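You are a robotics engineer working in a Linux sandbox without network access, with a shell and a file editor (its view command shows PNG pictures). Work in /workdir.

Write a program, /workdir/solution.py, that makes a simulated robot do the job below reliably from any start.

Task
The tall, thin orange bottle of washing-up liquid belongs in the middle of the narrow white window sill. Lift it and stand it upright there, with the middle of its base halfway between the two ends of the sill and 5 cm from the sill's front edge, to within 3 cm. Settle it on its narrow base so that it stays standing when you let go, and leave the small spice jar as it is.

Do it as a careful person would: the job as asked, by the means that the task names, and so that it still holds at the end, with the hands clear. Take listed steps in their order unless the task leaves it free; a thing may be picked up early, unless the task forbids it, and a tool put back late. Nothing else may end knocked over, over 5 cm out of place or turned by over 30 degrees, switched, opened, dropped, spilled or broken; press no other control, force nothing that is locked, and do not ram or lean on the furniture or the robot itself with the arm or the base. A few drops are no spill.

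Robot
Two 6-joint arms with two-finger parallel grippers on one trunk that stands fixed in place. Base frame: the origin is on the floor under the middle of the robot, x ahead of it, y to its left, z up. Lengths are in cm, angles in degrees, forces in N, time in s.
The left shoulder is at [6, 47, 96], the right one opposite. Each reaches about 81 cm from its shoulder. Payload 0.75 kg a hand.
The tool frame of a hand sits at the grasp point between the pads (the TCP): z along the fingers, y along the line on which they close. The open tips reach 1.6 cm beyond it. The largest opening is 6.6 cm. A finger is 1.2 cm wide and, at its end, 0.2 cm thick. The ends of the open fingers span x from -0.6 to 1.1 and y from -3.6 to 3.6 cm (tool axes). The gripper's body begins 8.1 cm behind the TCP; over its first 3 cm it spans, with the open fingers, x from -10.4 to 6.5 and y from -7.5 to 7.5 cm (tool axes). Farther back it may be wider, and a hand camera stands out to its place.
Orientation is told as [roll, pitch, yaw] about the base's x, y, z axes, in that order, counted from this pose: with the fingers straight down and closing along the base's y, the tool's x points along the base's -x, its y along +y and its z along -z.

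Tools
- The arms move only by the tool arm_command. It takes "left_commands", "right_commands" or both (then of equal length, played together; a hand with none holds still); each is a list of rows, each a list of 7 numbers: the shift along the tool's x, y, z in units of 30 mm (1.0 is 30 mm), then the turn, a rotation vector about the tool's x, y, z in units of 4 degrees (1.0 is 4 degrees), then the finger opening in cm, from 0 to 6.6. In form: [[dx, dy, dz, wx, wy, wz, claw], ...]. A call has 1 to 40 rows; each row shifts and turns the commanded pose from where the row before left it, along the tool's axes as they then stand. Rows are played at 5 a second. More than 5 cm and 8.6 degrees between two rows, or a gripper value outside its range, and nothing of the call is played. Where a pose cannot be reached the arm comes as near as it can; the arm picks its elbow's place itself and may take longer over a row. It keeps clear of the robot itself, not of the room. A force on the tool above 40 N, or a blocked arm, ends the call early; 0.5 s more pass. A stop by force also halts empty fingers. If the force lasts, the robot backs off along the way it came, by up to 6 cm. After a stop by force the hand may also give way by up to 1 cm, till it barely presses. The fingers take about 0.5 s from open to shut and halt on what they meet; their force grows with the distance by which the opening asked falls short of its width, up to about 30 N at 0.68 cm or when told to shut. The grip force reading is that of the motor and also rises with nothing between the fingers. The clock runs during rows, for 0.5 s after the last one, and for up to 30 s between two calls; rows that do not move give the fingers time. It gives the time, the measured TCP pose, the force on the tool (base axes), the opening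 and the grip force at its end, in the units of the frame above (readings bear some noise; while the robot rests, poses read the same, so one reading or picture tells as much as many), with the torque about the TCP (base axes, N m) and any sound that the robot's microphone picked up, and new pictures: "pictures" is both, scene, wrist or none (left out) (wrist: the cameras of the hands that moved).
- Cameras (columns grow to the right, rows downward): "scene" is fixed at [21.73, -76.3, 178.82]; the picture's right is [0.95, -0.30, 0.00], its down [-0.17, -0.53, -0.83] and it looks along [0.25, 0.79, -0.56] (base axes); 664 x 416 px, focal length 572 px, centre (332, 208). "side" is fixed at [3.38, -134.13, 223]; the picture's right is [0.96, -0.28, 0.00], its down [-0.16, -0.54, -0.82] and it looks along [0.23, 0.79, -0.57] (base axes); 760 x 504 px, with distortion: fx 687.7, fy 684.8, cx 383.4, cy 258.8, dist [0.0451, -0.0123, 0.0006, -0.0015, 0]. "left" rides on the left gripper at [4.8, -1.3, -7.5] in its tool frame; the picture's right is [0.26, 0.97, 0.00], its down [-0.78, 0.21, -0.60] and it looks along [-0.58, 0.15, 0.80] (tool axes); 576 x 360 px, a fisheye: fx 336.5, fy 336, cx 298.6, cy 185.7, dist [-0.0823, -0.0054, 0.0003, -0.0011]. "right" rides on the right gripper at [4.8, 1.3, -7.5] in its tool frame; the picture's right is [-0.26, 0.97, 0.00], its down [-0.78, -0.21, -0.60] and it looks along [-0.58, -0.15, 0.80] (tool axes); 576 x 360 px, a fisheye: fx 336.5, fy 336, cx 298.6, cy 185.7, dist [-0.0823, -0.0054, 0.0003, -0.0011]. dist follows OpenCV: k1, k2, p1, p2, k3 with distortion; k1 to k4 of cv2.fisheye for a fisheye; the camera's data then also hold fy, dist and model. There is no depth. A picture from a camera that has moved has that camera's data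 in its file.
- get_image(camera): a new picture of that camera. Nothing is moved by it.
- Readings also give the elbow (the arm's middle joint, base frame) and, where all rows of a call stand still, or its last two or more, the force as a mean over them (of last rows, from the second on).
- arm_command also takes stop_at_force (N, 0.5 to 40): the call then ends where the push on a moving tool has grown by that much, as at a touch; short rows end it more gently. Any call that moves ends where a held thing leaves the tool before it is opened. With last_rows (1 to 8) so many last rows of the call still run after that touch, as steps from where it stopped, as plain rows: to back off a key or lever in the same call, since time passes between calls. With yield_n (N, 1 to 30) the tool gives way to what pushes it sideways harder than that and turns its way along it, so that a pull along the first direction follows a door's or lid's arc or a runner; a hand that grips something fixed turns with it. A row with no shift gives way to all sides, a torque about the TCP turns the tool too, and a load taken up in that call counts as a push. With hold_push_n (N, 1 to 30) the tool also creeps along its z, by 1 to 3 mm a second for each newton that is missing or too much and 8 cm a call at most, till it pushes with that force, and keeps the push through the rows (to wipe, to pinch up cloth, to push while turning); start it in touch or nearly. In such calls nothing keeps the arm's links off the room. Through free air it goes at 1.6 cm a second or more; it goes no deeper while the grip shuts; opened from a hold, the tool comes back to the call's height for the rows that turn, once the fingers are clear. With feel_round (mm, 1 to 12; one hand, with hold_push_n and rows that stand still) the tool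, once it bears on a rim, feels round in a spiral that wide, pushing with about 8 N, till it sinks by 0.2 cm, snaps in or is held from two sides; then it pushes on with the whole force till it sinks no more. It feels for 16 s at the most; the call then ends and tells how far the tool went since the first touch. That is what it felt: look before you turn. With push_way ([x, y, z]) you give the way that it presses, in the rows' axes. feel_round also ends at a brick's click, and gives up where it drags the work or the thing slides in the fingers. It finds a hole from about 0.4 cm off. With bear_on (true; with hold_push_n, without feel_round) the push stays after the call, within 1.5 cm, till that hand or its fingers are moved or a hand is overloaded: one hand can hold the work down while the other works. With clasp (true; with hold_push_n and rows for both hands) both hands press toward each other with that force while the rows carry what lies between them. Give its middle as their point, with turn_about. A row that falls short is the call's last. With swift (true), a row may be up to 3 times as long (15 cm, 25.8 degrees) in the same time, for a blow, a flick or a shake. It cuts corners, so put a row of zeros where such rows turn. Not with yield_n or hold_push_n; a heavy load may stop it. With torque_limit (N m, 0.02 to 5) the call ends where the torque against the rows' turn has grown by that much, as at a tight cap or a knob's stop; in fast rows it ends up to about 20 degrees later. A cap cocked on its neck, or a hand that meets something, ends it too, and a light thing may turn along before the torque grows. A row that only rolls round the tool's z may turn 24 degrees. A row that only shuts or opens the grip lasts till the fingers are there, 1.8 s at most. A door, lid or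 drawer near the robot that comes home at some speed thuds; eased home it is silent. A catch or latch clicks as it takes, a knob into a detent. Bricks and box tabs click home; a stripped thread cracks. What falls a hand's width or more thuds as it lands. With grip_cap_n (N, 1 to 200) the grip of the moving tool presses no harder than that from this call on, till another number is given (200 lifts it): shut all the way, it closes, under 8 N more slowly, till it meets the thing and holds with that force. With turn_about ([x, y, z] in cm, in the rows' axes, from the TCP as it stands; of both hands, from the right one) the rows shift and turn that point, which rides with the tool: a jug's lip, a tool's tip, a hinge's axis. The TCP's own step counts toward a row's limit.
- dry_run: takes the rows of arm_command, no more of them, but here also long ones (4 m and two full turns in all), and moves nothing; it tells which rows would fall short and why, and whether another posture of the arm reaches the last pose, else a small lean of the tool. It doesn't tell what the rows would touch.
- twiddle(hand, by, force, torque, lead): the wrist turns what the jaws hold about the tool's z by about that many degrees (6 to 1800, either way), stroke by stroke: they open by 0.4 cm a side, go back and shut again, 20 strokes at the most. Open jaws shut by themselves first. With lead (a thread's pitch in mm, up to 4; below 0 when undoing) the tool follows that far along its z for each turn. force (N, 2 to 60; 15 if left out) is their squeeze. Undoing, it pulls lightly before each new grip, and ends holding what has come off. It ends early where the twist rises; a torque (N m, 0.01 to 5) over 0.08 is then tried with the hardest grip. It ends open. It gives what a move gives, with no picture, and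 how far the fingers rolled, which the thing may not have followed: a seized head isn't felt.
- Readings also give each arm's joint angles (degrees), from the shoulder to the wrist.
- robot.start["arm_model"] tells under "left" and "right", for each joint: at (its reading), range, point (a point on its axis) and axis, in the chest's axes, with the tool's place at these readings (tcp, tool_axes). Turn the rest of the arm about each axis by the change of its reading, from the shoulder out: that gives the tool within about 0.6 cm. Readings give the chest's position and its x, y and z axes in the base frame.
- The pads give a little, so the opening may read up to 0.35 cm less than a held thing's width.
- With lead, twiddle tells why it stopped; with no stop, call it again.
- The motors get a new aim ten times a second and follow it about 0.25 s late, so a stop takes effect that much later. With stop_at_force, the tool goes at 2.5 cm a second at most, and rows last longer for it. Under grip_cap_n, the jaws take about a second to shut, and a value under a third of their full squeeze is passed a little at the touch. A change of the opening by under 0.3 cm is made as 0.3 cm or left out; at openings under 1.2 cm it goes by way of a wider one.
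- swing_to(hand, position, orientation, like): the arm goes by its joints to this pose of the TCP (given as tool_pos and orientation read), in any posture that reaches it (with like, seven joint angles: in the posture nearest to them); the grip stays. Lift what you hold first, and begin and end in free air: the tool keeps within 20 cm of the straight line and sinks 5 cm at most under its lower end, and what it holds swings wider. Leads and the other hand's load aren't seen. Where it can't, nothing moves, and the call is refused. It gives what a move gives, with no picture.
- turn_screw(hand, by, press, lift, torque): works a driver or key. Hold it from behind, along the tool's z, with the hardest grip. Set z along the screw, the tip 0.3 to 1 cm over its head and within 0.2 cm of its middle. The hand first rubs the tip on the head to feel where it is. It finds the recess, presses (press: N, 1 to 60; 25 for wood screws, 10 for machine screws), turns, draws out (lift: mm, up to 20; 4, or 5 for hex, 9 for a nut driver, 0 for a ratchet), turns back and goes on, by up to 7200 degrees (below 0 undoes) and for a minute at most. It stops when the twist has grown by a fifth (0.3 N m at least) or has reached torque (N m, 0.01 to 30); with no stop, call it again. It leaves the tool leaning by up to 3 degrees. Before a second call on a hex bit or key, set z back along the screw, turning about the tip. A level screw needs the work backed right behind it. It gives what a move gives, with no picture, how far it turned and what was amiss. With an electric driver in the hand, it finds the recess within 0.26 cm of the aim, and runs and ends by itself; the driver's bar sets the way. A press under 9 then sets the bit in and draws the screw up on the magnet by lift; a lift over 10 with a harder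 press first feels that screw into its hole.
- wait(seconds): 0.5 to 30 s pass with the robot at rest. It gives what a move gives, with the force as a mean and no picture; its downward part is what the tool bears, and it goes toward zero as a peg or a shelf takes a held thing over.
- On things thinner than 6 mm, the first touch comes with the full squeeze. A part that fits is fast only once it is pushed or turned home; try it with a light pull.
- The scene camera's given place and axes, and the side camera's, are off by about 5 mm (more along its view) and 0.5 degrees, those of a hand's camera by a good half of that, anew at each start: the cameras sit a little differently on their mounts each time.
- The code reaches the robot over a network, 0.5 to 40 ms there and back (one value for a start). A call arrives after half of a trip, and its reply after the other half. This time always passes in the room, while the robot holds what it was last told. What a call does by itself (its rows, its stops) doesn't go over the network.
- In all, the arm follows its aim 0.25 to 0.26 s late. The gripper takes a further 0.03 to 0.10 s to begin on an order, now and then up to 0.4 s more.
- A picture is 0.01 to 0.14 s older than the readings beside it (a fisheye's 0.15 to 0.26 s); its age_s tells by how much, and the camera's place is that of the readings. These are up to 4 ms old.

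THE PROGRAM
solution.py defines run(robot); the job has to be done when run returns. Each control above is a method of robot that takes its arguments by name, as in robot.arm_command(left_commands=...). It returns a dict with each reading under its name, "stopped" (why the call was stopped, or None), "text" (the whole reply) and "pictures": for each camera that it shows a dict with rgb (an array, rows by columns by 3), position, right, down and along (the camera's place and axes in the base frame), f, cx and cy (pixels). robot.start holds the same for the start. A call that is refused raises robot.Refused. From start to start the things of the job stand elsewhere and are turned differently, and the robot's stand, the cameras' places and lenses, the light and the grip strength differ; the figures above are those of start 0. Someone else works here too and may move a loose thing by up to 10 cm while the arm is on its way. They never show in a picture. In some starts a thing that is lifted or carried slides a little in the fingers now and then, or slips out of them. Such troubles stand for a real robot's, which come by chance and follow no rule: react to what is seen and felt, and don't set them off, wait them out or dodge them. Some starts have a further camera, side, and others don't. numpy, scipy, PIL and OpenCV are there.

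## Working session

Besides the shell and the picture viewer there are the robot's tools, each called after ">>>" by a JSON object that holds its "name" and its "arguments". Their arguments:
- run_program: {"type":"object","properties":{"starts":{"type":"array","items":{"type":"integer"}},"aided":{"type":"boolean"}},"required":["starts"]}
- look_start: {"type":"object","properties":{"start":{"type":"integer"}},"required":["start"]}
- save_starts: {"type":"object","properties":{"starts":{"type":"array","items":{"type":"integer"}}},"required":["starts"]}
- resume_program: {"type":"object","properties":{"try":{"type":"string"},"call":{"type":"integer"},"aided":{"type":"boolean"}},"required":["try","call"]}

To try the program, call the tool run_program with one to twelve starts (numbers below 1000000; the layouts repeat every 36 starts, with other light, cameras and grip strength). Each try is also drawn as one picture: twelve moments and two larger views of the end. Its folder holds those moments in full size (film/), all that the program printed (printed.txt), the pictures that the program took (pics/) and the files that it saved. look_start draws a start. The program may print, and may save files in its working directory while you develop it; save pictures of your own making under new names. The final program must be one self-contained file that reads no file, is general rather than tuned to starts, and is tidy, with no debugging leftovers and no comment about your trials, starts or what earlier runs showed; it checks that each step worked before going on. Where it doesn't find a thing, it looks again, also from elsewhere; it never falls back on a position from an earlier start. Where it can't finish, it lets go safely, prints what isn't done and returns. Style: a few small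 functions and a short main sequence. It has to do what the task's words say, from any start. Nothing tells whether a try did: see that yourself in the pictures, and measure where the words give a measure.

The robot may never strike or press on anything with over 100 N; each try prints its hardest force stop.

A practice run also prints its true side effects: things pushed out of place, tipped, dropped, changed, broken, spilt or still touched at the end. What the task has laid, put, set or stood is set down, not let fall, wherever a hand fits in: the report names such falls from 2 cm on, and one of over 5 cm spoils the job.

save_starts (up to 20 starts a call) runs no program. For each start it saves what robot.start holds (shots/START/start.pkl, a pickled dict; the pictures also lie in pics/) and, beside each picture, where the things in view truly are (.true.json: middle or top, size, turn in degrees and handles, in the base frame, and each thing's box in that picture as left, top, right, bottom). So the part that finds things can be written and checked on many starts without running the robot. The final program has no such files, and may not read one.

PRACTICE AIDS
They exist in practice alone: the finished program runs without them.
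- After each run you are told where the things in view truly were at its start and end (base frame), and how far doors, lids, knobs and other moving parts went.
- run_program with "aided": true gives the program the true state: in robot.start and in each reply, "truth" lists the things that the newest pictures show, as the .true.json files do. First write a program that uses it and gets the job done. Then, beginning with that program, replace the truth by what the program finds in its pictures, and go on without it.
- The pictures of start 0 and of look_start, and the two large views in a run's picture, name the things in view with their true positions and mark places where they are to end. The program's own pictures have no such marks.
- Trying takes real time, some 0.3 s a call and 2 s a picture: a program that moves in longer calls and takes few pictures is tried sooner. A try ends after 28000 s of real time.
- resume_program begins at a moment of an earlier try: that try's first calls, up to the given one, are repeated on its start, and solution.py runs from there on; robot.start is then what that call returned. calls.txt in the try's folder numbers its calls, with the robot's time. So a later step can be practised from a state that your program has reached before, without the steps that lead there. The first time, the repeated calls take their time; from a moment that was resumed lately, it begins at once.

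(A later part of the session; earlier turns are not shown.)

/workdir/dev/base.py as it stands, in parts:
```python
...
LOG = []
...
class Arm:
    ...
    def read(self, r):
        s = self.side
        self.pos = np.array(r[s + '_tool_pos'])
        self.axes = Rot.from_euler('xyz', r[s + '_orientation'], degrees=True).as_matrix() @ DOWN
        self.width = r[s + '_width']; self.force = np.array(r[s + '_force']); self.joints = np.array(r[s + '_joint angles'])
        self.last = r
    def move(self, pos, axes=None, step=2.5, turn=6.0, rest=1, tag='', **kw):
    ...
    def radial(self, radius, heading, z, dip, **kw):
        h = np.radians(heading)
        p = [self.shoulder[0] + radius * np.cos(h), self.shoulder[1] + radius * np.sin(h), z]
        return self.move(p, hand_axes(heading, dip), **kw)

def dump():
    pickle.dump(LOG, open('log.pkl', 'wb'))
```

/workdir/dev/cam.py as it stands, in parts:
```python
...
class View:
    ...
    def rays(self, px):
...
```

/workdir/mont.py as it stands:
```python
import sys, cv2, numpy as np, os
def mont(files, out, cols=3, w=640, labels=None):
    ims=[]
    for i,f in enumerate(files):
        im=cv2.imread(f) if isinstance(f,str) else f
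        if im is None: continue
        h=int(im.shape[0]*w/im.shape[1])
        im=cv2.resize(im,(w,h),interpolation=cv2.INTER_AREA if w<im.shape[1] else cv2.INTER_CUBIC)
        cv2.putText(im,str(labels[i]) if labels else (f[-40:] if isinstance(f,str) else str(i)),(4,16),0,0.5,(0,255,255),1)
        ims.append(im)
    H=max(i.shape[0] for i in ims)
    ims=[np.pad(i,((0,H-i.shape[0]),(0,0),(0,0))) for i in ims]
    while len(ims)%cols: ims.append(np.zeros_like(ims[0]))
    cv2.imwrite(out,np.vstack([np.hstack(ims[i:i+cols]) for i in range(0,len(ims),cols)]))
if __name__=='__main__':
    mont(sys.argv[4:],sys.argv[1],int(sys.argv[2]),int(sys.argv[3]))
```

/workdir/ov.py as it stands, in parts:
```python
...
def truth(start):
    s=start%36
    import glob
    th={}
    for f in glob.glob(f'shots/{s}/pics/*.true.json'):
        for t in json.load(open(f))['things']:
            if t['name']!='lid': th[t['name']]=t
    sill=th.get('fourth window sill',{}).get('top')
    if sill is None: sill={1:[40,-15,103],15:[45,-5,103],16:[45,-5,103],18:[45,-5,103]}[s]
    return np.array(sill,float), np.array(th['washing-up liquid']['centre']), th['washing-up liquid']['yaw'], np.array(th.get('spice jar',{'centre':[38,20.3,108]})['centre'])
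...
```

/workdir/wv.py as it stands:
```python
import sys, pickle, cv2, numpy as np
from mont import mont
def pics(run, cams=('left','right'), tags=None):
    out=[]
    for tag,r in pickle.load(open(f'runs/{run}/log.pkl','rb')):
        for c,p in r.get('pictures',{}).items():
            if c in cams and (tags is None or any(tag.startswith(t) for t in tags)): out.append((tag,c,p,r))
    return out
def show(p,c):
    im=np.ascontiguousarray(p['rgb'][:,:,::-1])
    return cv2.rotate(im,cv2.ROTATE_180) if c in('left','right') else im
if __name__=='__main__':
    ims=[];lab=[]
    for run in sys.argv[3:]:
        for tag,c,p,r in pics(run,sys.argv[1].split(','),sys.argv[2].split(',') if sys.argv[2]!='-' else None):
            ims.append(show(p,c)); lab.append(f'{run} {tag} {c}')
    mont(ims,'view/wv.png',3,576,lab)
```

```bash
cd /workdir; for s in 2 25; do tail -n +5 runs/005_start$s/out.txt | cut -c1-260 | sed 's/  */ /g'; done; python3 wv.py left,right,scene pre5,at,shut,lift,carry,down 005_start25
```

```text
turn right t 9.9 aim [ 15.4 -34. 124. ] err [-0.38 -0.29 -0.2 ] [-0.1 -0.6 -0. ] F [-4.3 -2. -9.6] w 6.6 0.1 q [ 60. -51.8 0. 100.5 -4.2 91.2 4. ] None [([37.5, -3.4, 114.1], 164.0, 0), ([37.5, -3.4, 124.4], 165.0, 0)]
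pre10 right t 13.0 aim [ 31.6 -11.5 124.2] err [-0.2 -0.13 -0.47] [-1. 0. -0.4] F [-3.8 -8.4 -5.8] w 6.6 0.2 q [ 54.7 -21.6 0. 105.7 -2.6 21.7 2.1] None [([37.5, -3.4, 114.1], 164.0, 0), ([37.5, -3.4, 124.4], 165.0, 0)]
pre10 right t 14.0 aim [ 31.6 -11.5 124.2] err [-0.19 -0.11 -0.43] [-0.9 -0.1 -0.4] F [-3.6 -9.2 -4.4] w 6.6 0.0 q [ 54.7 -21.6 0. 105.7 -2.7 21.6 2.2] None [([37.5, -3.4, 114.1], 164.0, 0), ([37.5, -3.4, 124.4], 165.0, 0)]
pre5 right t 15.9 aim [ 34.6 -7.5 124.2] err [-0.27 -0.02 -0.54] [-1.1 0. -0.2] F [-8.1 -8.2 -5.8] w 6.6 0.2 q [ 54.8 -12.1 0. 97.3 -2.7 20.8 2.1] None [([37.5, -3.4, 114.1], 164.0, 0), ([37.5, -3.4, 124.4], 165.0, 0)]
at right t 17.9 aim [ 37.8 -3.4 124.7] err [-0.31 0.06 -0.41] [-0.7 -0.2 -0.2] F [ -9.7 -10.9 -9.3] w 6.6 0.2 q [54.4 -2.2 0. 85.6 -1.5 22.2 0.9] None [([37.5, -3.4, 114.1], 164.0, 0), ([37.5, -3.4, 124.4], 165.0, 0)]
shut right t 19.6 aim [ 37.8 -3.4 124.7] err [-0.17 0.03 -0.33] [-0.6 -0.2 -0.2] F [-7.6 -8.5 -0.6] w 3.54 21.9 q [54.2 -2.1 0. 85.4 -1. 22.2 0.5] None [([37.1, -3.1, 114.3], 165.0, 2), ([36.8, -2.8, 124.5], 165.0, 3)]
lift right t 21.0 aim [ 37.8 -3.4 125.9] err [ 0.06 0.28 -1.34] [-1.5 0.6 -0.2] F [ -9.5 -12.7 -9. ] w 3.52 21.9 q [54.2 -1.1 0. 83. -1. 24.7 0.5] None [([37.2, -3.0, 114.5], 164.0, 3), ([37.0, -2.5, 124.7], 164.0, 3)]
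lift right t 22.3 aim [ 37.8 -3.4 127.1] err [ 0.08 0.33 -1.37] [-1.5 0.6 -0.3] F [ -9.6 -12.5 -15.9] w 3.52 21.3 q [54.2 -0.6 0. 80.2 -0.9 27.1 0.4] None [([37.3, -3.1, 115.7], 164.0, 3), ([37.1, -2.5, 125.9], 164.0, 3)]
lift right t 23.7 aim [ 37.8 -3.4 128.3] err [ 0.12 0.31 -1.34] [-1.6 0.7 -0.3] F [ -8.8 -13.6 -16.5] w 3.52 21.4 q [54.2 -0.1 0. 77.2 -1. 29.6 0.6] None [([37.4, -3.1, 116.9], 164.0, 3), ([37.1, -2.6, 127.1], 164.0, 3)]
carry right t 25.3 aim [ 38.2 -7.2 128.3] err [ 0.64 1.33 -2.75] [-3.1 1.8 0.1] F [12.5 15.2 6. ] w 3.52 21.3 q [51.7 -3.3 0. 82.4 -1.9 29.6 1.3] None [([38.2, -6.2, 115.5], 161.0, 5), ([38.1, -5.4, 125.8], 161.0, 5)]
carry right t 26.8 aim [ 38.6 -11.1 128.3] err [ 0.65 1.21 -2.52] [-2.8 2.1 0.2] F [10.7 15.5 4.3] w 3.52 21.5 q [48.6 -8.5 0. 87.7 -1.8 29.4 1.5] None [([38.6, -10.1, 115.8], 158.0, 5), ([38.5, -9.3, 126.1], 158.0, 5)]
carry right t 28.3 aim [ 39. -15. 128.3] err [ 0.68 1.12 -2.05] [-2.3 1.7 0.2] F [12. 11.5 2.2] w 3.52 21.4 q [ 44.8 -13.5 0. 92.2 -1.1 29.1 0.5] None [([39.1, -14.1, 116.3], 154.0, 4), ([39.0, -13.4, 126.5], 154.0, 4)]
lower right t 29.7 aim [ 39. -15. 127.8] err [ 0.67 1. -2.2 ] [-2.6 2. 0.1] F [12.6 11.5 5.4] w 3.52 22.0 q [ 44.6 -13.7 0. 93.4 -1. 28.7 0.5] None [([39.1, -14.3, 115.7], 154.0, 5), ([39.0, -13.5, 125.9], 154.0, 5)]
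lower right t 31.0 aim [ 39. -15. 127.3] err [ 0.64 1.01 -2.22] [-2.6 2. 0.1] F [11.5 10.4 4.2] w 3.52 21.3 q [ 44.6 -13.9 0. 94.6 -1. 27.7 0.6] None [([39.1, -14.3, 115.1], 154.0, 5), ([39.0, -13.5, 125.4], 154.0, 5)]
lower right t 32.4 aim [ 39. -15. 126.8] err [ 0.67 0.99 -2.2 ] [-2.6 2.1 0.1] F [12.5 11.8 4.1] w 3.52 21.6 q [ 44.6 -14. 0. 95.7 -1.1 26.7 0.7] None [([39.1, -14.3, 114.7], 154.0, 5), ([39.0, -13.5, 124.9], 154.0, 5)]
lower right t 33.7 aim [ 39. -15. 126.3] err [ 0.61 0.96 -2.04] [-2.4 2. 0. ] F [10.5 10.1 4.2] w 3.52 21.5 q [ 44.7 -14.3 0. 96.7 -1.2 25.8 0.8] None [([39.0, -14.4, 114.3], 154.0, 5), ([38.9, -13.5, 124.6], 154.0, 5)]
lower right t 35.1 aim [ 39. -15. 125.8] err [ 0.45 0.78 -1.55] [-1.9 1.5 0.1] F [11.3 9.8 5.7] w 3.52 21.3 q [ 44.7 -15. 0. 97.8 -1.3 24.6 1. ] None [([38.9, -14.5, 114.3], 154.0, 5), ([38.7, -13.7, 124.6], 154.0, 5)]
lower right t 36.4 aim [ 39. -15. 125.3] err [ 0.34 0.64 -1.04] [-1.4 1. 0. ] F [9.3 8.6 8.5] w 3.52 21.5 q [ 44.7 -15.5 0. 98.7 -1.5 23.6 1.1] None [([38.8, -14.6, 114.3], 154.0, 4), ([38.6, -13.8, 124.6], 154.0, 4)]
lower right t 37.8 aim [ 39. -15. 124.8] err [ 0.21 0.49 -0.53] [-1. 0.5 0. ] F [7. 8.8 8.8] w 3.52 21.4 q [ 44.6 -16. 0. 99.5 -1.3 22.6 0.9] None [([38.8, -14.6, 114.3], 154.0, 4), ([38.5, -13.9, 124.6], 154.0, 4)]
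lower right t 39.1 aim [ 39. -15. 124.3] err [ 0.09 0.32 -0.03] [-0.4 -0. 0. ] F [ 6.7 7.8 11.2] w 3.52 21.0 q [ 44.6 -16.5 0. 100.5 -1.4 21.4 1.1] None [([38.7, -14.7, 114.3], 154.0, 4), ([38.3, -14.1, 124.6], 154.0, 4)]
lower right t 40.4 aim [ 39. -15. 123.8] err [0.01 0.21 0.48] [-0. -0.4 -0.1] F [ 5.7 7.4 12.4] w 3.52 21.3 q [ 44.5 -17. 0. 101.3 -1.4 20.4 1. ] None [([38.6, -14.8, 114.3], 154.0, 4), ([38.2, -14.2, 124.6], 154.0, 4)]
lower right t 41.8 aim [ 39. -15. 123.3] err [-0.15 0.01 0.98] [ 0.5 -1.1 -0.2] F [ 5.5 4.5 16. ] w 3.52 21.2 q [ 44.5 -17.6 0. 102.4 -1.7 19.1 1.3] None [([38.6, -14.9, 114.3], 154.0, 4), ([38.1, -14.4, 124.6], 154.0, 4)]
down right t 42.7 aim [ 39. -15. 123.3] err [-0.15 -0.01 0.98] [ 0.5 -1.2 -0.2] F [ 5.8 4.1 14.9] w 3.52 21.3 q [ 44.5 -17.6 0. 102.4 -1.8 19.1 1.3] None [([38.6, -14.9, 114.3], 154.0, 4), ([38.1, -14.4, 124.6], 154.0, 4)]
open right t 44.5 aim [ 39. -15. 123.3] err [-0.17 -0.04 0.34] [-0.1 -0.7 -0.2] F [ 0.6 -1.5 2.7] w 6.6 0.0 q [ 44.5 -17.6 0. 103.2 -2.3 19.1 1.7] None [([39.1, -15.4, 114.1], 154.0, 0), ([39.1, -15.4, 124.4], 154.0, 0)]
away right t 47.2 aim [ 31.8 -22. 123.3] err [ 0.26 0.33 -0.38] [-0.7 0. -0.2] F [8.6 6.5 6.2] w 6.6 0.0 q [ 44.8 -35.4 0. 117. -2.3 24. 1.8] None [([39.2, -15.0, 114.2], 154.0, 2), ([39.4, -14.6, 124.5], 154.0, 2)]
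turn left t 9.4 aim [ 17. 35.4 124. ] err [-0.36 0.33 -0.26] [ 0.4 -0.1 0.4] F [ -1.7 4.5 -12.3] w 6.6 0.0 q [ 50.5 -51.6 0. 100.3 -3.2 91.7 3.2] None [([43.9, 7.3, 114.1], 127.0, 0), ([43.9, 7.3, 124.4], 127.0, 0)]
pre10 left t 12.5 aim [ 37. 14.5 124.2] err [-0.14 -0.09 -0.36] [ 0.8 0.4 -0.3] F [-8.9 8. -8.5] w 6.6 0.1 q [ 46.6 -19.2 0. 103.4 -0.3 21.7 -0.1] None [([43.9, 7.3, 114.1], 127.0, 0), ([43.9, 7.3, 124.4], 127.0, 0)]
pre10 left t 13.5 aim [ 37. 14.5 124.2] err [-0.12 -0.1 -0.32] [ 0.8 0.4 -0.2] F [-8.4 7.7 -7.5] w 6.6 0.1 q [ 46.6 -19.2 0. 103.4 -0.2 21.7 -0.1] None [([43.9, 7.3, 114.1], 127.0, 0), ([43.9, 7.3, 124.4], 127.0, 0)]
pre5 left t 15.2 aim [ 40.4 10.9 124.2] err [-0.21 -0.07 -0.47] [ 0.8 0.3 -0.2] F [-10.4 9.2 -7.8] w 6.6 0.2 q [46.6 -9.9 0. 94.9 -0.2 20.9 -0.1] None [([43.9, 7.3, 114.1], 127.0, 0), ([43.9, 7.3, 124.4], 127.0, 0)]
at left t 17.1 aim [ 44.1 7.4 124.7] err [-0.31 -0.13 -0.29] [ 0.6 0.1 -0.3] F [-11.8 10.1 -11. ] w 6.6 0.1 q [46.4 -0.2 0. 83.2 0.3 22.6 -0.7] None [([43.9, 7.3, 114.1], 127.0, 0), ([43.9, 7.3, 124.4], 127.0, 0)]
shut left t 18.9 aim [ 44.1 7.4 124.7] err [-0.18 -0.09 -0.3 ] [ 0.6 0.1 -0. ] F [-7.9 8.3 -2.3] w 3.8 32.6 q [46.4 -0.1 0. 83. -0.5 22.6 0.1] None [([44.1, 7.4, 114.2], 128.0, 1), ([44.2, 7.5, 124.5], 128.0, 1)]
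lift left t 20.3 aim [ 44.1 7.4 125.9] err [ 0.04 -0.27 -1.43] [1.8 0.6 0. ] F [-12. 14.3 -11.1] w 3.78 33.0 q [46.4 0.8 0. 80.9 -0.8 25.1 -0.1] None [([44.2, 7.4, 114.2], 128.0, 1), ([44.4, 7.3, 124.5], 128.0, 1)]
lift left t 21.6 aim [ 44.1 7.4 127.1] err [ 0.09 -0.34 -1.36] [1.8 0.6 0. ] F [-12.9 14.3 -18.3] w 3.78 33.2 q [46.4 1.4 0. 77.7 -0.7 27.7 -0.1] None [([44.2, 7.4, 115.5], 127.0, 1), ([44.5, 7.3, 125.8], 127.0, 2)]
lift left t 22.9 aim [ 44.1 7.4 128.3] err [ 0.08 -0.41 -1.22] [1.9 0.6 0. ] F [-12.7 15. -19.1] w 3.78 33.0 q [46.5 2.1 0. 74.3 -0.8 30.4 -0.1] None [([44.2, 7.3, 116.8], 127.0, 1), ([44.4, 7.2, 127.1], 127.0, 1)]
carry left t 24.7 aim [ 44.1 3.3 128.3] err [ 0.17 -0.24 -1.29] [1.7 0.8 0.1] F [-12.5 17.7 -20.1] w 3.78 33.2 q [49.2 8.2 0. 66.5 -1.2 32. 0.6] None [([44.2, 3.3, 116.8], 125.0, 2), ([44.5, 3.3, 127.1], 125.0, 2)]
carry left t 26.4 aim [ 44. -0.8 128.3] err [ 0.12 -0.41 -1.45] [ 1.8 0.7 -0.1] F [-16.2 19.9 -21.9] w 3.78 32.4 q [51.9 15.7 0. 56.1 -1.2 35.1 0.5] None [([44.1, -0.9, 116.6], 122.0, 2), ([44.4, -1.0, 126.9], 122.0, 2)]
carry left t 28.5 aim [ 44. -5. 128.3] err [ 0.3 -0.42 -2. ] [2.5 1.3 0.4] F [-12.6 16.5 -15.9] w 3.78 32.7 q [54.1 25.7 0. 40.9 -1. 41.2 0.4] stopped in row 6 (left hand): the force on the tool passed its limit at 40 N (the readings are from after t
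lower left t 29.8 aim [ 44. -5. 127.8] err [ 0.51 -0.67 -2.83] [3.1 1.6 0.4] F [ 8.8 -12.9 7.7] w 3.77 32.9 q [54. 25.5 0. 43.4 -1.1 39.5 0.4] None [([44.2, -5.2, 114.8], 120.0, 3), ([44.7, -5.5, 125.1], 120.0, 3)]
lower left t 31.2 aim [ 44. -5. 127.3] err [ 0.64 -0.85 -2.83] [2.9 1.5 0.3] F [ 16.4 -23. 16.9] w 3.77 32.4 q [54. 25.4 0. 44.9 -1.1 37.9 0.4] None [([44.4, -5.4, 114.3], 120.0, 3), ([44.8, -5.7, 124.6], 120.0, 3)]
lower left t 32.5 aim [ 44. -5. 126.8] err [ 0.53 -0.71 -2.34] [2.4 1.1 0.3] F [ 16.2 -20.9 16.9] w 3.77 32.0 q [54. 24.4 0. 46.9 -1.1 36.3 0.5] None [([44.3, -5.3, 114.3], 120.0, 3), ([44.7, -5.5, 124.6], 120.0, 3)]
lower left t 33.9 aim [ 44. -5. 126.3] err [ 0.4 -0.58 -1.87] [2. 0.8 0.3] F [ 15.3 -20.4 16.9] w 3.77 32.9 q [54. 23.5 0. 48.7 -1.1 34.9 0.5] None [([44.3, -5.2, 114.2], 120.0, 2), ([44.7, -5.4, 124.5], 120.0, 2)]
lower left t 35.2 aim [ 44. -5. 125.8] err [ 0.32 -0.43 -1.39] [1.6 0.5 0.3] F [ 12.7 -18.5 18.3] w 3.77 32.6 q [54. 22.7 0. 50.4 -1.1 33.5 0.5] None [([44.2, -5.1, 114.2], 120.0, 2), ([44.6, -5.2, 124.5], 120.0, 2)]
lower left t 36.5 aim [ 44. -5. 125.3] err [ 0.2 -0.26 -0.89] [1.1 0.2 0.4] F [ 11.9 -17. 17.3] w 3.78 32.8 q [54. 21.9 0. 52.1 -1.1 32.1 0.6] None [([44.2, -5.0, 114.2], 120.0, 2), ([44.5, -5.1, 124.5], 120.0, 1)]
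lower left t 37.9 aim [ 44. -5. 124.8] err [ 0.1 -0.12 -0.43] [ 0.8 -0.1 0.3] F [ 12.6 -16.6 19. ] w 3.77 32.8 q [54. 21.1 0. 53.7 -1.1 30.8 0.6] None [([44.1, -5.0, 114.2], 121.0, 1), ([44.4, -4.9, 124.5], 121.0, 1)]
lower left t 39.2 aim [ 44. -5. 124.3] err [-0.04 -0.01 0.05] [ 0.3 -0.4 0.2] F [ 12.1 -16.9 18.9] w 3.77 32.9 q [54. 20.4 0. 55.1 -1.1 29.5 0.6] None [([44.1, -4.9, 114.2], 121.0, 1), ([44.3, -4.8, 124.5], 121.0, 1)]
lower left t 40.5 aim [ 44. -5. 123.8] err [-0.15 0.14 0.56] [-0.1 -0.7 0.3] F [ 11.4 -16.7 21.7] w 3.77 32.1 q [54. 19.7 0. 56.6 -1.2 28.2 0.6] None [([44.0, -4.8, 114.2], 121.0, 1), ([44.2, -4.7, 124.5], 121.0, 1)]
lower left t 41.9 aim [ 44. -5. 123.3] err [-0.26 0.27 1.09] [-0.7 -1.2 0.2] F [ 11. -15.3 22.7] w 3.77 32.3 q [54. 19. 0. 58.1 -1.2 26.7 0.6] None [([44.0, -4.8, 114.2], 121.0, 1), ([44.1, -4.5, 124.5], 121.0, 1)]
down left t 42.8 aim [ 44. -5. 123.3] err [-0.26 0.28 1.09] [-0.6 -1.2 0.3] F [ 9.6 -14.9 22.7] w 3.77 32.3 q [54. 19. 0. 58.1 -1.2 26.7 0.5] None [([44.0, -4.7, 114.2], 121.0, 1), ([44.1, -4.5, 124.5], 121.0, 2)]
open left t 44.6 aim [ 44. -5. 123.3] err [-0.1 0.07 -0.43] [0.7 0. 0.1] F [ 0.5 -2.9 6.1] w 6.57 0.1 q [54. 19.5 0. 59.1 -0.8 27. 0.3] None [([43.9, -5.0, 114.2], 121.0, 0), ([44.0, -5.0, 124.5], 121.0, 0)]
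away left t 47.3 aim [ 38.1 3.1 123.3] err [ 0.39 -0.51 -2.22] [2.5 1.3 0.3] F [ 11.8 -14.9 8.6] w 6.57 0.0 q [54. 0.2 0. 87.5 -1.8 20.1 1.4] None [([43.9, -5.0, 114.1], 121.0, 0), ([43.9, -5.0, 124.4], 121.0, 0)]
```

View /workdir/view/wv.png

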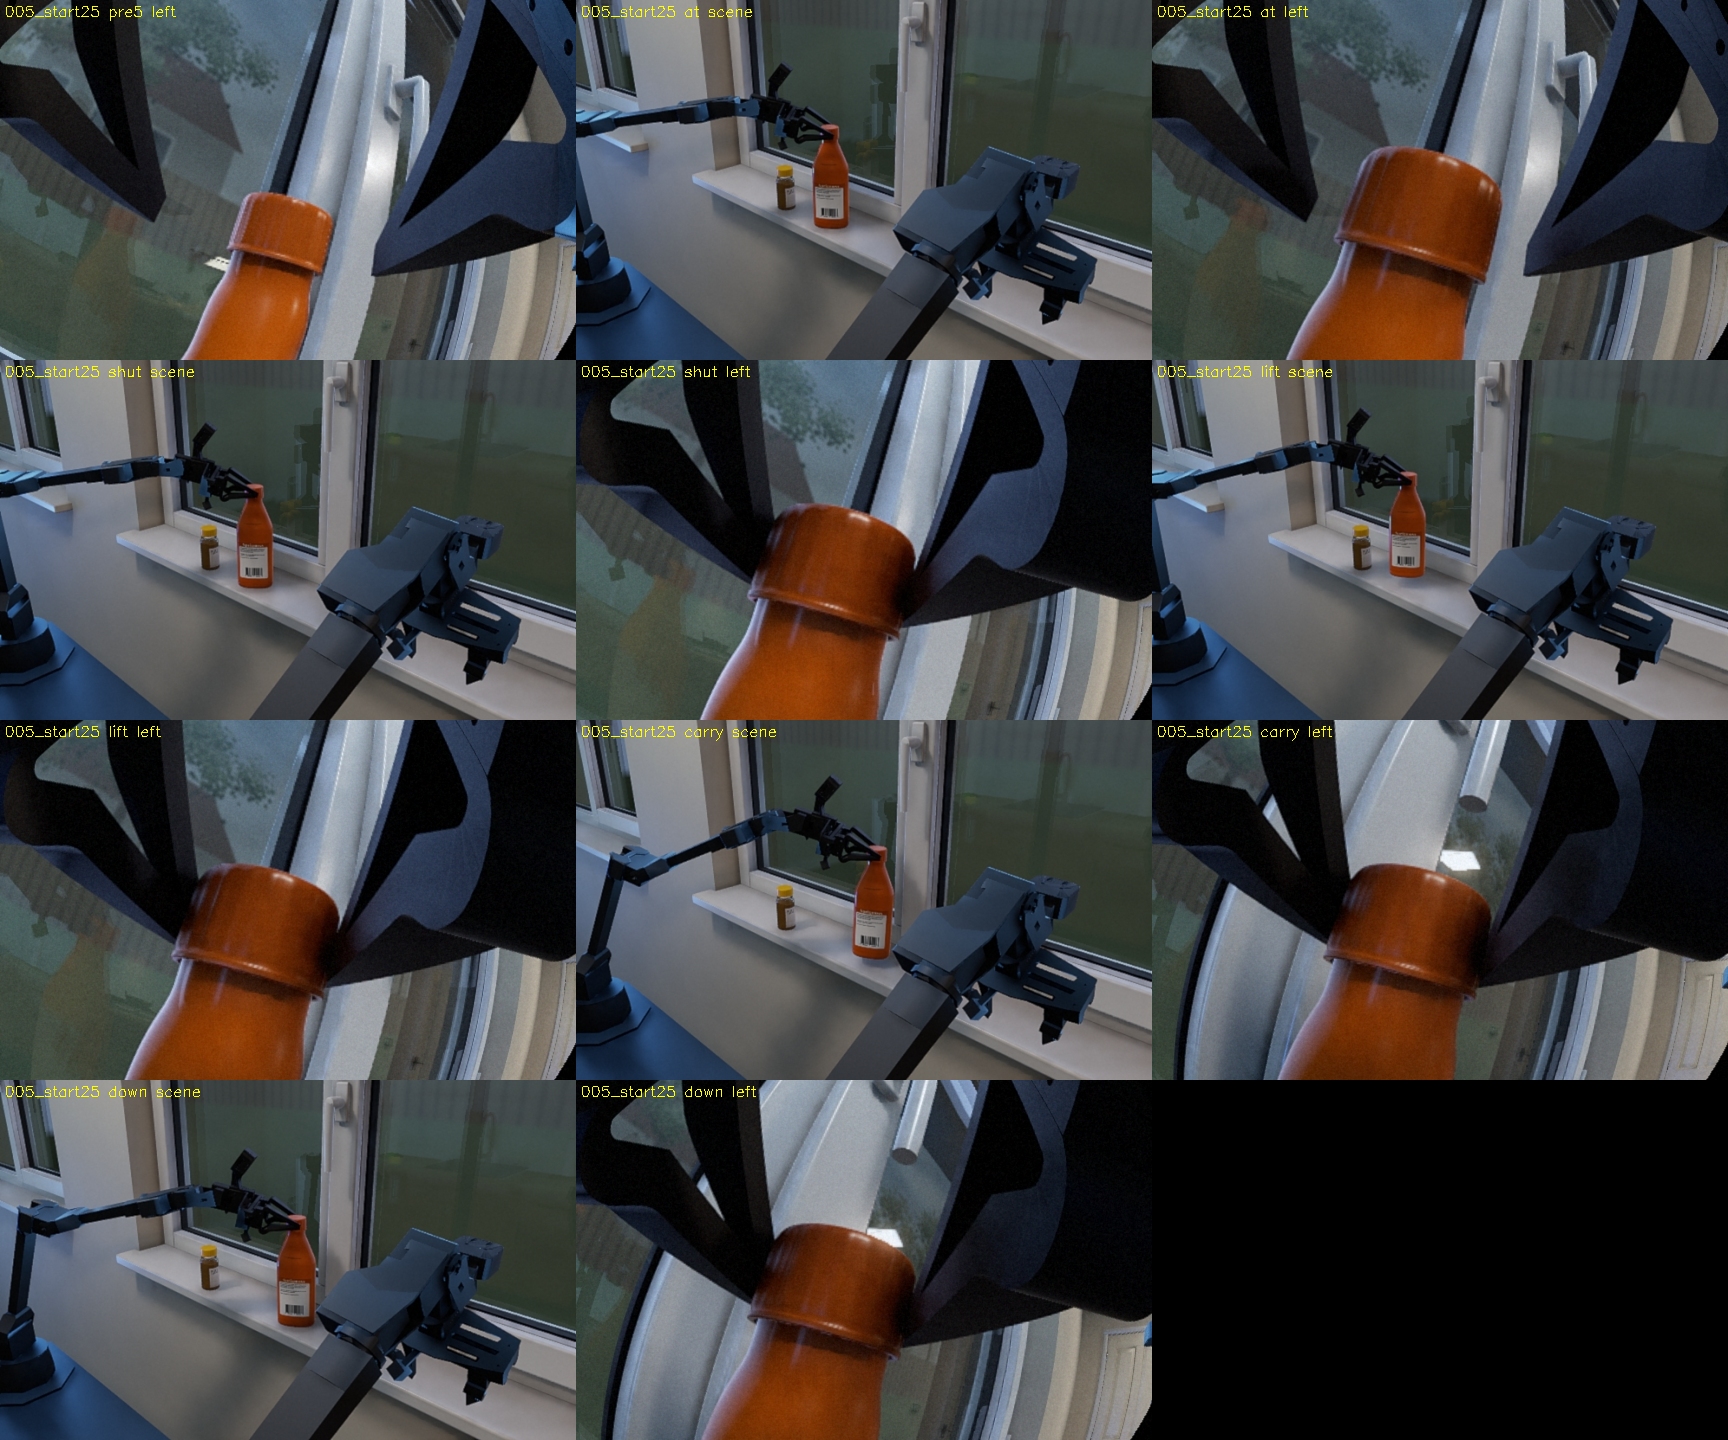

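```bash
cd /workdir; cat > dev/e3.py <<'E'
def run(robot):
    try: main(robot)
    finally: dump()
def main(robot):
    LOG.append(('start', robot.start))
    L, R = Arm(robot, 'left'), Arm(robot, 'right')
    for a in (L, R):
        a.move(a.aim + [-9, 0, 0], tag='back')
    for a, hs in ((L, (0, -25, -50)), (R, (-35, -5, 25, 50))):
        for h in hs:
            r = a.radial(15, h, 121, 55, tag='survey', pictures='wrist', rest=2)
        a.radial(15, 0, 121, 55, tag='park')
    for c in ('scene', 'side'):
        if c in robot.start['pictures']:
            LOG.append((c, robot.get_image(camera=c)))
    for a, h, step in ((L, -82, 0.8), (R, 82, 0.3)):
        a.radial(15, h / 2, 121, 55, tag='turn')
        a.radial(20, h, 124, 45, tag='turn')
        a.radial(55, h, 127, 0, tag='out')
        for rad in (58, 61, 63, 65, 67, 69):
            r = a.radial(rad, h, 127, 0, tag=f'r{rad}', step=step, rest=0)
            if r['stopped']:
                a.move(a.aim, tag='after'); a.aim = a.pos; a.aim_axes = a.axes
                break
        a.radial(20, h, 124, 45, tag='turn')
        a.radial(15, h / 2, 121, 55, tag='turn')
E
cat dev/base.py dev/e3.py > solution.py
```

```text
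(no output)
```

>>> {"name": "run_program", "arguments": {"starts": [36,37,41,44,52,57,60,66]}}

```text
start 36: the program ran to its end; ended at 74 s after 35 calls; force stops 0; side effects: none; picture: runs/006_start36/film.png
truly, at the start (base frame, cm): washing-up liquid middle [58.4, 21.5, 114.1], turned -11.0 degrees; fourth window sill top [55.0, -25.0, 103.0], turned -90.0 degrees; lid middle [53.0, 32.9, 112.4], turned 90.0 degrees; spice jar middle [53.0, 32.9, 108.0], turned 90.0 degrees; lid middle [58.4, 21.5, 124.4], turned -11.0 degrees; second window handle middle [57.9, -29.4, 142.7], turned to 0.0 degrees (shut 0.0, open 90.0)
truly, at the end (base frame, cm): washing-up liquid middle [58.4, 21.5, 114.1], turned -11.0 degrees; fourth window sill top [55.0, -25.0, 103.0], turned -90.0 degrees; lid middle [53.0, 32.9, 112.4], turned 90.0 degrees; spice jar middle [53.0, 32.9, 108.0], turned 90.0 degrees; lid middle [58.4, 21.5, 124.4], turned -11.0 degrees
truly, parts that move: second window handle turns from 0 (shut) to 90 (open) degrees: 0 at the start, 0 to 0 on the way, 0 at the end

start 37: the program ran to its end; ended at 75 s after 35 calls; force stops 0; side effects: none; picture: runs/006_start37/film.png
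truly, at the start (base frame, cm): washing-up liquid middle [42.2, 11.0, 114.1], turned 135.0 degrees; fourth window sill top [40.0, -15.0, 103.0], turned -90.0 degrees; lid middle [43.8, 30.0, 112.4], turned 90.0 degrees; spice jar middle [43.8, 30.0, 108.0], turned 90.0 degrees; lid middle [42.2, 11.0, 124.4], turned 135.0 degrees; second window handle middle [42.9, -19.4, 142.7], turned to 0.0 degrees (shut 0.0, open 90.0)
truly, at the end (base frame, cm): washing-up liquid middle [42.2, 11.0, 114.1], turned 135.0 degrees; fourth window sill top [40.0, -15.0, 103.0], turned -90.0 degrees; lid middle [43.8, 30.0, 112.4], turned 90.0 degrees; spice jar middle [43.8, 30.0, 108.0], turned 90.0 degrees; lid middle [42.2, 11.0, 124.4], turned 135.0 degrees; second window handle middle [42.9, -19.4, 142.7], turned to 0.0 degrees (shut 0.0, open 90.0)
truly, parts that move: second window handle turns from 0 (shut) to 90 (open) degrees: 0 at the start, 0 to 0 on the way, 0 at the end

start 41: the program ran to its end; ended at 74 s after 35 calls; force stops 0; side effects: none; picture: runs/006_start41/film.png
truly, at the start (base frame, cm): washing-up liquid middle [42.3, 43.6, 114.1], turned -150.0 degrees; fourth window sill top [45.0, -10.0, 103.0], turned -90.0 degrees; lid middle [42.7, 52.9, 112.4], turned 90.0 degrees; lid middle [42.3, 43.6, 124.4], turned -150.0 degrees; spice jar middle [42.7, 52.9, 108.0], turned 90.0 degrees
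truly, at the end (base frame, cm): washing-up liquid middle [42.3, 43.6, 114.1], turned -150.0 degrees; fourth window sill top [45.0, -10.0, 103.0], turned -90.0 degrees; lid middle [42.3, 43.6, 124.4], turned -150.0 degrees; lid middle [42.7, 52.9, 112.4], turned 90.0 degrees; spice jar middle [42.7, 52.9, 108.0], turned 90.0 degrees; second window handle middle [47.9, -14.4, 142.7], turned to 0.0 degrees (shut 0.0, open 90.0)
truly, parts that move: second window handle turns from 0 (shut) to 90 (open) degrees: 0 at the start, 0 to 0 on the way, 0 at the end

start 44: the program ran to its end; ended at 74 s after 35 calls; force stops 0; side effects: none; picture: runs/006_start44/film.png
truly, at the start (base frame, cm): washing-up liquid middle [57.5, 17.8, 114.1], turned 81.0 degrees; fourth window sill top [55.0, -5.0, 103.0], turned -90.0 degrees; lid middle [53.0, 48.0, 112.4], turned 90.0 degrees; spice jar middle [53.0, 48.0, 108.0], turned 90.0 degrees; lid middle [57.5, 17.8, 124.4], turned 82.0 degrees
truly, at the end (base frame, cm): washing-up liquid middle [57.5, 17.8, 114.1], turned 81.0 degrees; fourth window sill top [55.0, -5.0, 103.0], turned -90.0 degrees; lid middle [53.0, 48.0, 112.4], turned 90.0 degrees; spice jar middle [53.0, 48.0, 108.0], turned 90.0 degrees

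start 52: the program ran to its end; ended at 74 s after 35 calls; force stops 0; side effects: none; picture: runs/006_start52/film.png
truly, at the start (base frame, cm): washing-up liquid middle [49.3, 31.3, 114.1], turned 23.0 degrees; lid middle [43.0, 44.6, 112.4], turned 90.0 degrees; spice jar middle [43.0, 44.6, 108.0], turned 90.0 degrees; lid middle [49.3, 31.3, 124.4], turned 23.0 degrees
truly, at the end (base frame, cm): washing-up liquid middle [49.3, 31.3, 114.1], turned 23.0 degrees; fourth window sill top [45.0, -10.0, 103.0], turned -90.0 degrees; lid middle [43.0, 44.6, 112.4], turned 90.0 degrees; spice jar middle [43.0, 44.6, 108.0], turned 90.0 degrees; lid middle [49.3, 31.3, 124.4], turned 23.0 degrees; second window handle middle [47.9, -14.4, 142.7], turned to 0.0 degrees (shut 0.0, open 90.0)
truly, parts that move: second window handle turns from 0 (shut) to 90 (open) degrees: 0 at the start, 0 to 0 on the way, 0 at the end

start 57: the program ran to its end; ended at 74 s after 35 calls; force stops 0; side effects: none; picture: runs/006_start57/film.png
truly, at the start (base frame, cm): washing-up liquid middle [45.7, -4.4, 114.1], turned 74.0 degrees; fourth window sill top [40.0, -10.0, 103.0], turned -90.0 degrees; lid middle [38.0, 27.6, 112.4], turned 90.0 degrees; spice jar middle [38.0, 27.6, 108.0], turned 90.0 degrees; second window handle middle [42.9, -14.4, 142.7], turned to 0.0 degrees (shut 0.0, open 90.0)
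truly, at the end (base frame, cm): washing-up liquid middle [45.7, -4.4, 114.1], turned 74.0 degrees; fourth window sill top [40.0, -10.0, 103.0], turned -90.0 degrees; lid middle [38.0, 27.6, 112.4], turned 90.0 degrees; spice jar middle [38.0, 27.6, 108.0], turned 90.0 degrees; second window handle middle [42.9, -14.4, 142.7], turned to 0.0 degrees (shut 0.0, open 90.0); lid middle [45.7, -4.4, 124.4], turned 74.0 degrees
truly, parts that move: second window handle turns from 0 (shut) to 90 (open) degrees: 0 at the start, 0 to 0 on the way, 0 at the end

start 60: the program ran to its end; ended at 74 s after 35 calls; force stops 0; side effects: none; picture: runs/006_start60/film.png
truly, at the start (base frame, cm): washing-up liquid middle [48.5, 8.7, 114.1], turned 103.0 degrees; fourth window sill top [50.0, -20.0, 103.0], turned -90.0 degrees; lid middle [48.0, 39.1, 112.4], turned 90.0 degrees; spice jar middle [48.0, 39.1, 108.0], turned 90.0 degrees; second window handle middle [52.9, -24.4, 142.7], turned to 0.0 degrees (shut 0.0, open 90.0); lid middle [48.5, 8.7, 124.4], turned 103.0 degrees
truly, at the end (base frame, cm): washing-up liquid middle [48.5, 8.7, 114.1], turned 103.0 degrees; fourth window sill top [50.0, -20.0, 103.0], turned -90.0 degrees; lid middle [48.0, 39.1, 112.4], turned 90.0 degrees; spice jar middle [48.0, 39.1, 108.0], turned 90.0 degrees; lid middle [48.5, 8.7, 124.4], turned 103.0 degrees; second window handle middle [52.9, -24.4, 142.7], turned to 0.0 degrees (shut 0.0, open 90.0)
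truly, parts that move: second window handle turns from 0 (shut) to 90 (open) degrees: 0 at the start, 0 to 0 on the way, 0 at the end

start 66: the program ran to its end; ended at 75 s after 35 calls; force stops 0; side effects: none; picture: runs/006_start66/film.png
truly, at the start (base frame, cm): washing-up liquid middle [44.0, 5.8, 114.1], turned -160.0 degrees; fourth window sill top [45.0, -15.0, 103.0], turned -90.0 degrees; lid middle [43.0, 35.3, 112.4], turned 90.0 degrees; spice jar middle [43.0, 35.3, 108.0], turned 90.0 degrees; second window handle middle [47.9, -19.4, 142.7], turned to 0.0 degrees (shut 0.0, open 90.0); lid middle [44.0, 5.8, 124.4], turned -160.0 degrees
truly, at the end (base frame, cm): washing-up liquid middle [44.0, 5.8, 114.1], turned -160.0 degrees; fourth window sill top [45.0, -15.0, 103.0], turned -90.0 degrees; lid middle [43.0, 35.3, 112.4], turned 90.0 degrees; spice jar middle [43.0, 35.3, 108.0], turned 90.0 degrees; lid middle [44.0, 5.8, 124.4], turned -160.0 degrees; second window handle middle [47.9, -19.4, 142.7], turned to 0.0 degrees (shut 0.0, open 90.0)
truly, parts that move: second window handle turns from 0 (shut) to 90 (open) degrees: 0 at the start, 0 to 0 on the way, 0 at the end
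```

```bash
cd /workdir; sed -i 's/16:\[45,-5,103\]/16:[45,-10,103]/' ov.py; python3 - <<'E'
import pickle, numpy as np
for s in [36,37,41,44,52,57,60,66]:
    log=pickle.load(open(f'runs/006_start{s}/log.pkl','rb'))
    rows=[(t,r) for t,r in log if t[0]=='r']
    print(s,' | '.join(' '.join(f"{t}:{np.linalg.norm(r[side+'_force']):.0f}N/e{r[side+'_joint angles'][3]:.0f}" for t,r in part) for side,part in (('left',rows[:6]),('right',rows[6:]))))
# fingertip pixel positions
import cv2
from mont import mont
ims=[]
for c,boxes in (('left',[(199,96),(400,146)]),('right',[(197,142),(413,92)])):
  for b in boxes:
    for s in range(0,36,3):
        im=cv2.imread(f'shots/{s}/pics/000_{c}.png')
        crop=cv2.resize(im[b[1]-20:b[1]+20,b[0]-20:b[0]+20],None,fx=3,fy=3,interpolation=cv2.INTER_NEAREST)
        crop[60,:]=(0,0,255); crop[:,60]=(0,0,255)
        ims.append(crop)
mont(ims,'view/tips.png',12,120,['']*48)
E
```

```text
36 r58:16N/e84 r61:19N/e77 r63:20N/e70 r65:21N/e63 r67:24N/e55 r69:28N/e45 | r58:19N/e84 r61:21N/e76 r63:22N/e69 r65:24N/e62 r67:27N/e55 r69:32N/e45
37 r58:18N/e84 r61:21N/e76 r63:23N/e70 r65:24N/e63 r67:27N/e56 r69:32N/e46 | r58:18N/e84 r61:20N/e76 r63:21N/e70 r65:23N/e63 r67:25N/e55 r69:29N/e45
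41 r58:18N/e84 r61:20N/e76 r63:21N/e70 r65:24N/e63 r67:26N/e55 r69:30N/e46 | r58:18N/e84 r61:20N/e76 r63:22N/e70 r65:24N/e63 r67:26N/e56 r69:31N/e45
44 r58:17N/e84 r61:19N/e76 r63:21N/e70 r65:22N/e64 r67:25N/e56 r69:30N/e46 | r58:18N/e84 r61:20N/e76 r63:20N/e70 r65:23N/e63 r67:26N/e55 r69:30N/e45
52 r58:20N/e84 r61:21N/e76 r63:24N/e70 r65:26N/e63 r67:28N/e55 r69:33N/e45 | r58:18N/e84 r61:19N/e76 r63:21N/e69 r65:23N/e63 r67:25N/e55 r69:29N/e45
57 r58:18N/e84 r61:19N/e76 r63:21N/e70 r65:23N/e64 r67:25N/e56 r69:29N/e46 | r58:18N/e84 r61:19N/e76 r63:20N/e70 r65:22N/e63 r67:25N/e55 r69:29N/e46
60 r58:20N/e85 r61:21N/e76 r63:22N/e70 r65:25N/e64 r67:29N/e56 r69:31N/e46 | r58:17N/e84 r61:19N/e76 r63:21N/e70 r65:23N/e63 r67:25N/e55 r69:29N/e45
66 r58:20N/e84 r61:23N/e76 r63:24N/e70 r65:26N/e63 r67:30N/e56 r69:34N/e46 | r58:21N/e84 r61:22N/e76 r63:24N/e70 r65:27N/e63 r67:29N/e55 r69:34N/e45
```

View /workdir/view/tips.png

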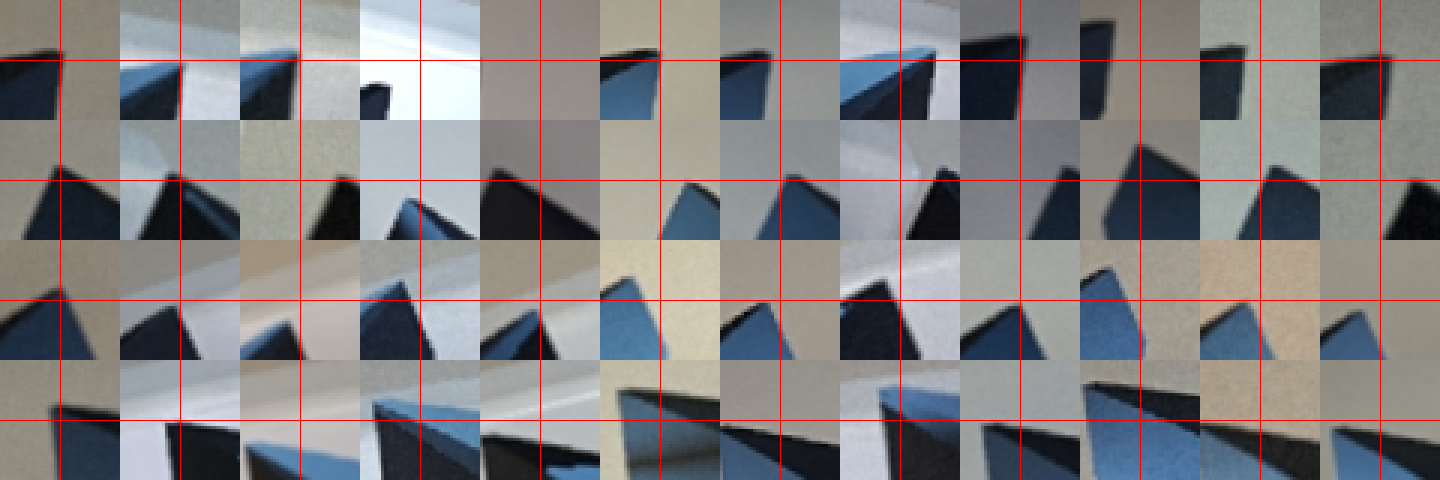

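```bash
cd /workdir; cat > dev/lines.py <<'E'
from scipy.optimize import least_squares

def unit(v):
    return v / np.linalg.norm(v, axis=-1, keepdims=True)

def finger_mask(view):
    m = np.zeros(view.rgb.shape[:2], np.uint8)
    if view.name == 'left':
        polys = [[(225,68),(205,150),(130,360),(0,360),(0,100),(90,100)], [(390,112),(576,205),(576,360),(385,360),(362,170)]]
    elif view.name == 'right':
        polys = [[(205,112),(235,170),(210,360),(0,360),(0,215),(40,205)], [(388,62),(520,92),(576,98),(576,360),(480,360),(398,140)]]
    else:
        polys = []
    for p in polys:
        cv2.fillPoly(m, [np.int32(p)], 1)
    return m

def segments(view):
    grey = cv2.GaussianBlur(np.sqrt(view.rgb.mean(2) / 255) * 255, (0, 0), 0.7)
    found = cv2.createLineSegmentDetector(cv2.LSD_REFINE_STD, 0.8, 0.6, 0.7).detect(grey.astype(np.uint8))[0]
    seg = found.reshape(-1, 2, 2).astype(float)
    seg = seg[np.linalg.norm(seg[:, 1] - seg[:, 0], axis=1) > 8]
    mid = np.clip(seg.mean(1).round().astype(int), 0, np.array(grey.shape[::-1]) - 1)
    return seg[finger_mask(view)[mid[:, 1], mid[:, 0]] == 0]

def slants(ends):
    """sine of the angle by which each segment misses each axis; inf where it is seen end on"""
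    n = unit(np.cross(ends[:, 0], ends[:, 1]))
    mid = unit(ends.sum(1))
    return n / np.sqrt(np.maximum(1 - mid ** 2, 0.02))

def square(view, doubt):
    seg = segments(view)
    ends = view.rays(seg)
    length = np.linalg.norm(seg[:, 1] - seg[:, 0], axis=1)
    sigma = np.hypot(0.5 / length * np.sqrt(20 / length), 0.002)
    w = np.zeros(3)
    for gate in (3 * doubt, 1.5 * doubt, 0.7 * doubt, 0.02, 0.01):
        s = slants(Rot.from_rotvec(w).apply(ends.reshape(-1, 3)).reshape(-1, 2, 3))
        axis = np.abs(s).argmin(1)
        keep = (np.abs(s).min(1) < gate + 2 * sigma) & (length > 15)
        def res(w):
            s = slants(Rot.from_rotvec(w).apply(ends[keep].reshape(-1, 3)).reshape(-1, 2, 3))
            r = s[np.arange(len(s)), axis[keep]] / np.hypot(sigma[keep], gate / 5)
            return np.r_[np.sign(r) * np.sqrt(2 * np.log1p(r * r / 2)), w / doubt]
        fit = least_squares(res, w)
        w = fit.x
    view.axes = Rot.from_rotvec(w).as_matrix() @ view.axes
    s = slants(view.rays(seg))
    axis = np.abs(s).argmin(1)
    keep = np.abs(s).min(1) < 0.03 + 3 * sigma
    view.seg, view.axis = seg[keep], axis[keep]
    e = view.rays(view.seg)
    view.sense = ((e[:, 1] - e[:, 0]) - unit(e.sum(1)) * 0)[np.arange(len(e)), view.axis] > 0
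    view.w = np.degrees(w)
    view.sd = np.degrees(np.sqrt(np.diag(np.linalg.inv(fit.jac.T @ fit.jac))))
    view.allseg = seg
    return view
E
cat > sq.py <<'E'
import pickle, numpy as np, cv2, time
exec(open('dev/cam.py').read()); exec(open('dev/lines.py').read())
from ov import truth, draw
from wv import pics
from mont import mont
np.set_printoptions(suppress=True, precision=2, linewidth=200)
def load_views():
    out=[]
    for s in range(36):
        d=pickle.load(open(f'shots/{s}/start.pkl','rb'))
        for c in ('scene','side'):
            if c in d['pictures']: out.append((s,square(View(d['pictures'][c],c),0.012)))
    for s in [36,37,41,44,52,57,60,66]:
        for tag,c,p,r in pics(f'006_start{s}',('left','right'),['survey']):
            out.append((s,square(View(p,c),0.05)))
    return out
if __name__=='__main__':
    t=time.time(); V=load_views(); print(time.time()-t,len(V))
    pickle.dump([(s,v.__dict__) for s,v in V],open('views.pkl','wb'))
    for n in ('scene','side','left','right'):
        w=np.array([v.w for s,v in V if v.name==n]); sd=np.array([v.sd for s,v in V if v.name==n])
        print(n,'rms corr',np.sqrt((w**2).mean(0)),'mean',w.mean(0),'max',abs(w).max(0),'sd',np.median(sd,0))
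    ims=[]
    for s,v in V:
        if s in (37,44):
            print(s,v.name,v.w,v.sd)
            im=np.ascontiguousarray(v.rgb[:,:,::-1]); im[finger_mask(v)>0]//=2
            for g,a,p in zip(v.seg,v.axis,v.sense):
                col=[[(0,0,255),(255,0,255)],[(0,255,0),(0,255,255)],[(255,0,0),(255,255,0)]][a][int(p)]
                cv2.line(im,tuple(g[0].round().astype(int)),tuple(g[1].round().astype(int)),col,1)
            ims.append(cv2.rotate(im,cv2.ROTATE_180))
    mont(ims[:3]+ims[4:7]+ims[7:10]+ims[10:13],'view/ov.png',3,576)
E
python3 sq.py
```

```text
9.381747722625732 122
scene rms corr [0.21 0.31 0.31] mean [-0.03 -0.05 -0.12] max [0.46 0.8  0.72] sd [0.09 0.07 0.09]
side rms corr [0.17 0.18 0.2 ] mean [-0.08  0.04 -0.06] max [0.4  0.6  0.54] sd [0.08 0.06 0.07]
left rms corr [2.11 1.09 1.44] mean [-0.83  0.15  0.74] max [4.1  2.13 2.63] sd [0.09 0.38 0.13]
right rms corr [2.11 1.9  1.86] mean [-0.9  -1.    0.22] max [4.67 3.52 4.63] sd [0.1  0.18 0.13]
37 left [-1.59  0.31  1.91] [0.09 0.42 0.19]
37 left [-1.51  0.83  2.42] [0.11 0.61 0.16]
37 left [-0.95  1.65  2.5 ] [0.09 0.13 0.09]
37 right [-3.17 -1.66  1.86] [0.1  0.13 0.12]
37 right [-1.74 -2.85 -0.87] [0.09 0.26 0.14]
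37 right [ 0.56 -3.52  0.38] [0.11 0.22 0.17]
37 right [ 2.46 -2.7   0.55] [0.09 0.13 0.11]
44 left [-3.72 -1.95  0.97] [0.08 0.56 0.12]
44 left [-4.1  -1.18  2.44] [0.11 0.45 0.18]
44 left [-3.58  1.53  1.25] [0.09 0.12 0.13]
44 right [-2.21  0.14 -2.13] [0.16 0.18 0.12]
44 right [-1.62 -1.39 -2.1 ] [0.09 0.36 0.12]
44 right [-0.73 -1.59 -2.42] [0.13 0.33 0.25]
44 right [ 0.43 -1.93 -2.29] [0.09 0.17 0.1 ]
```

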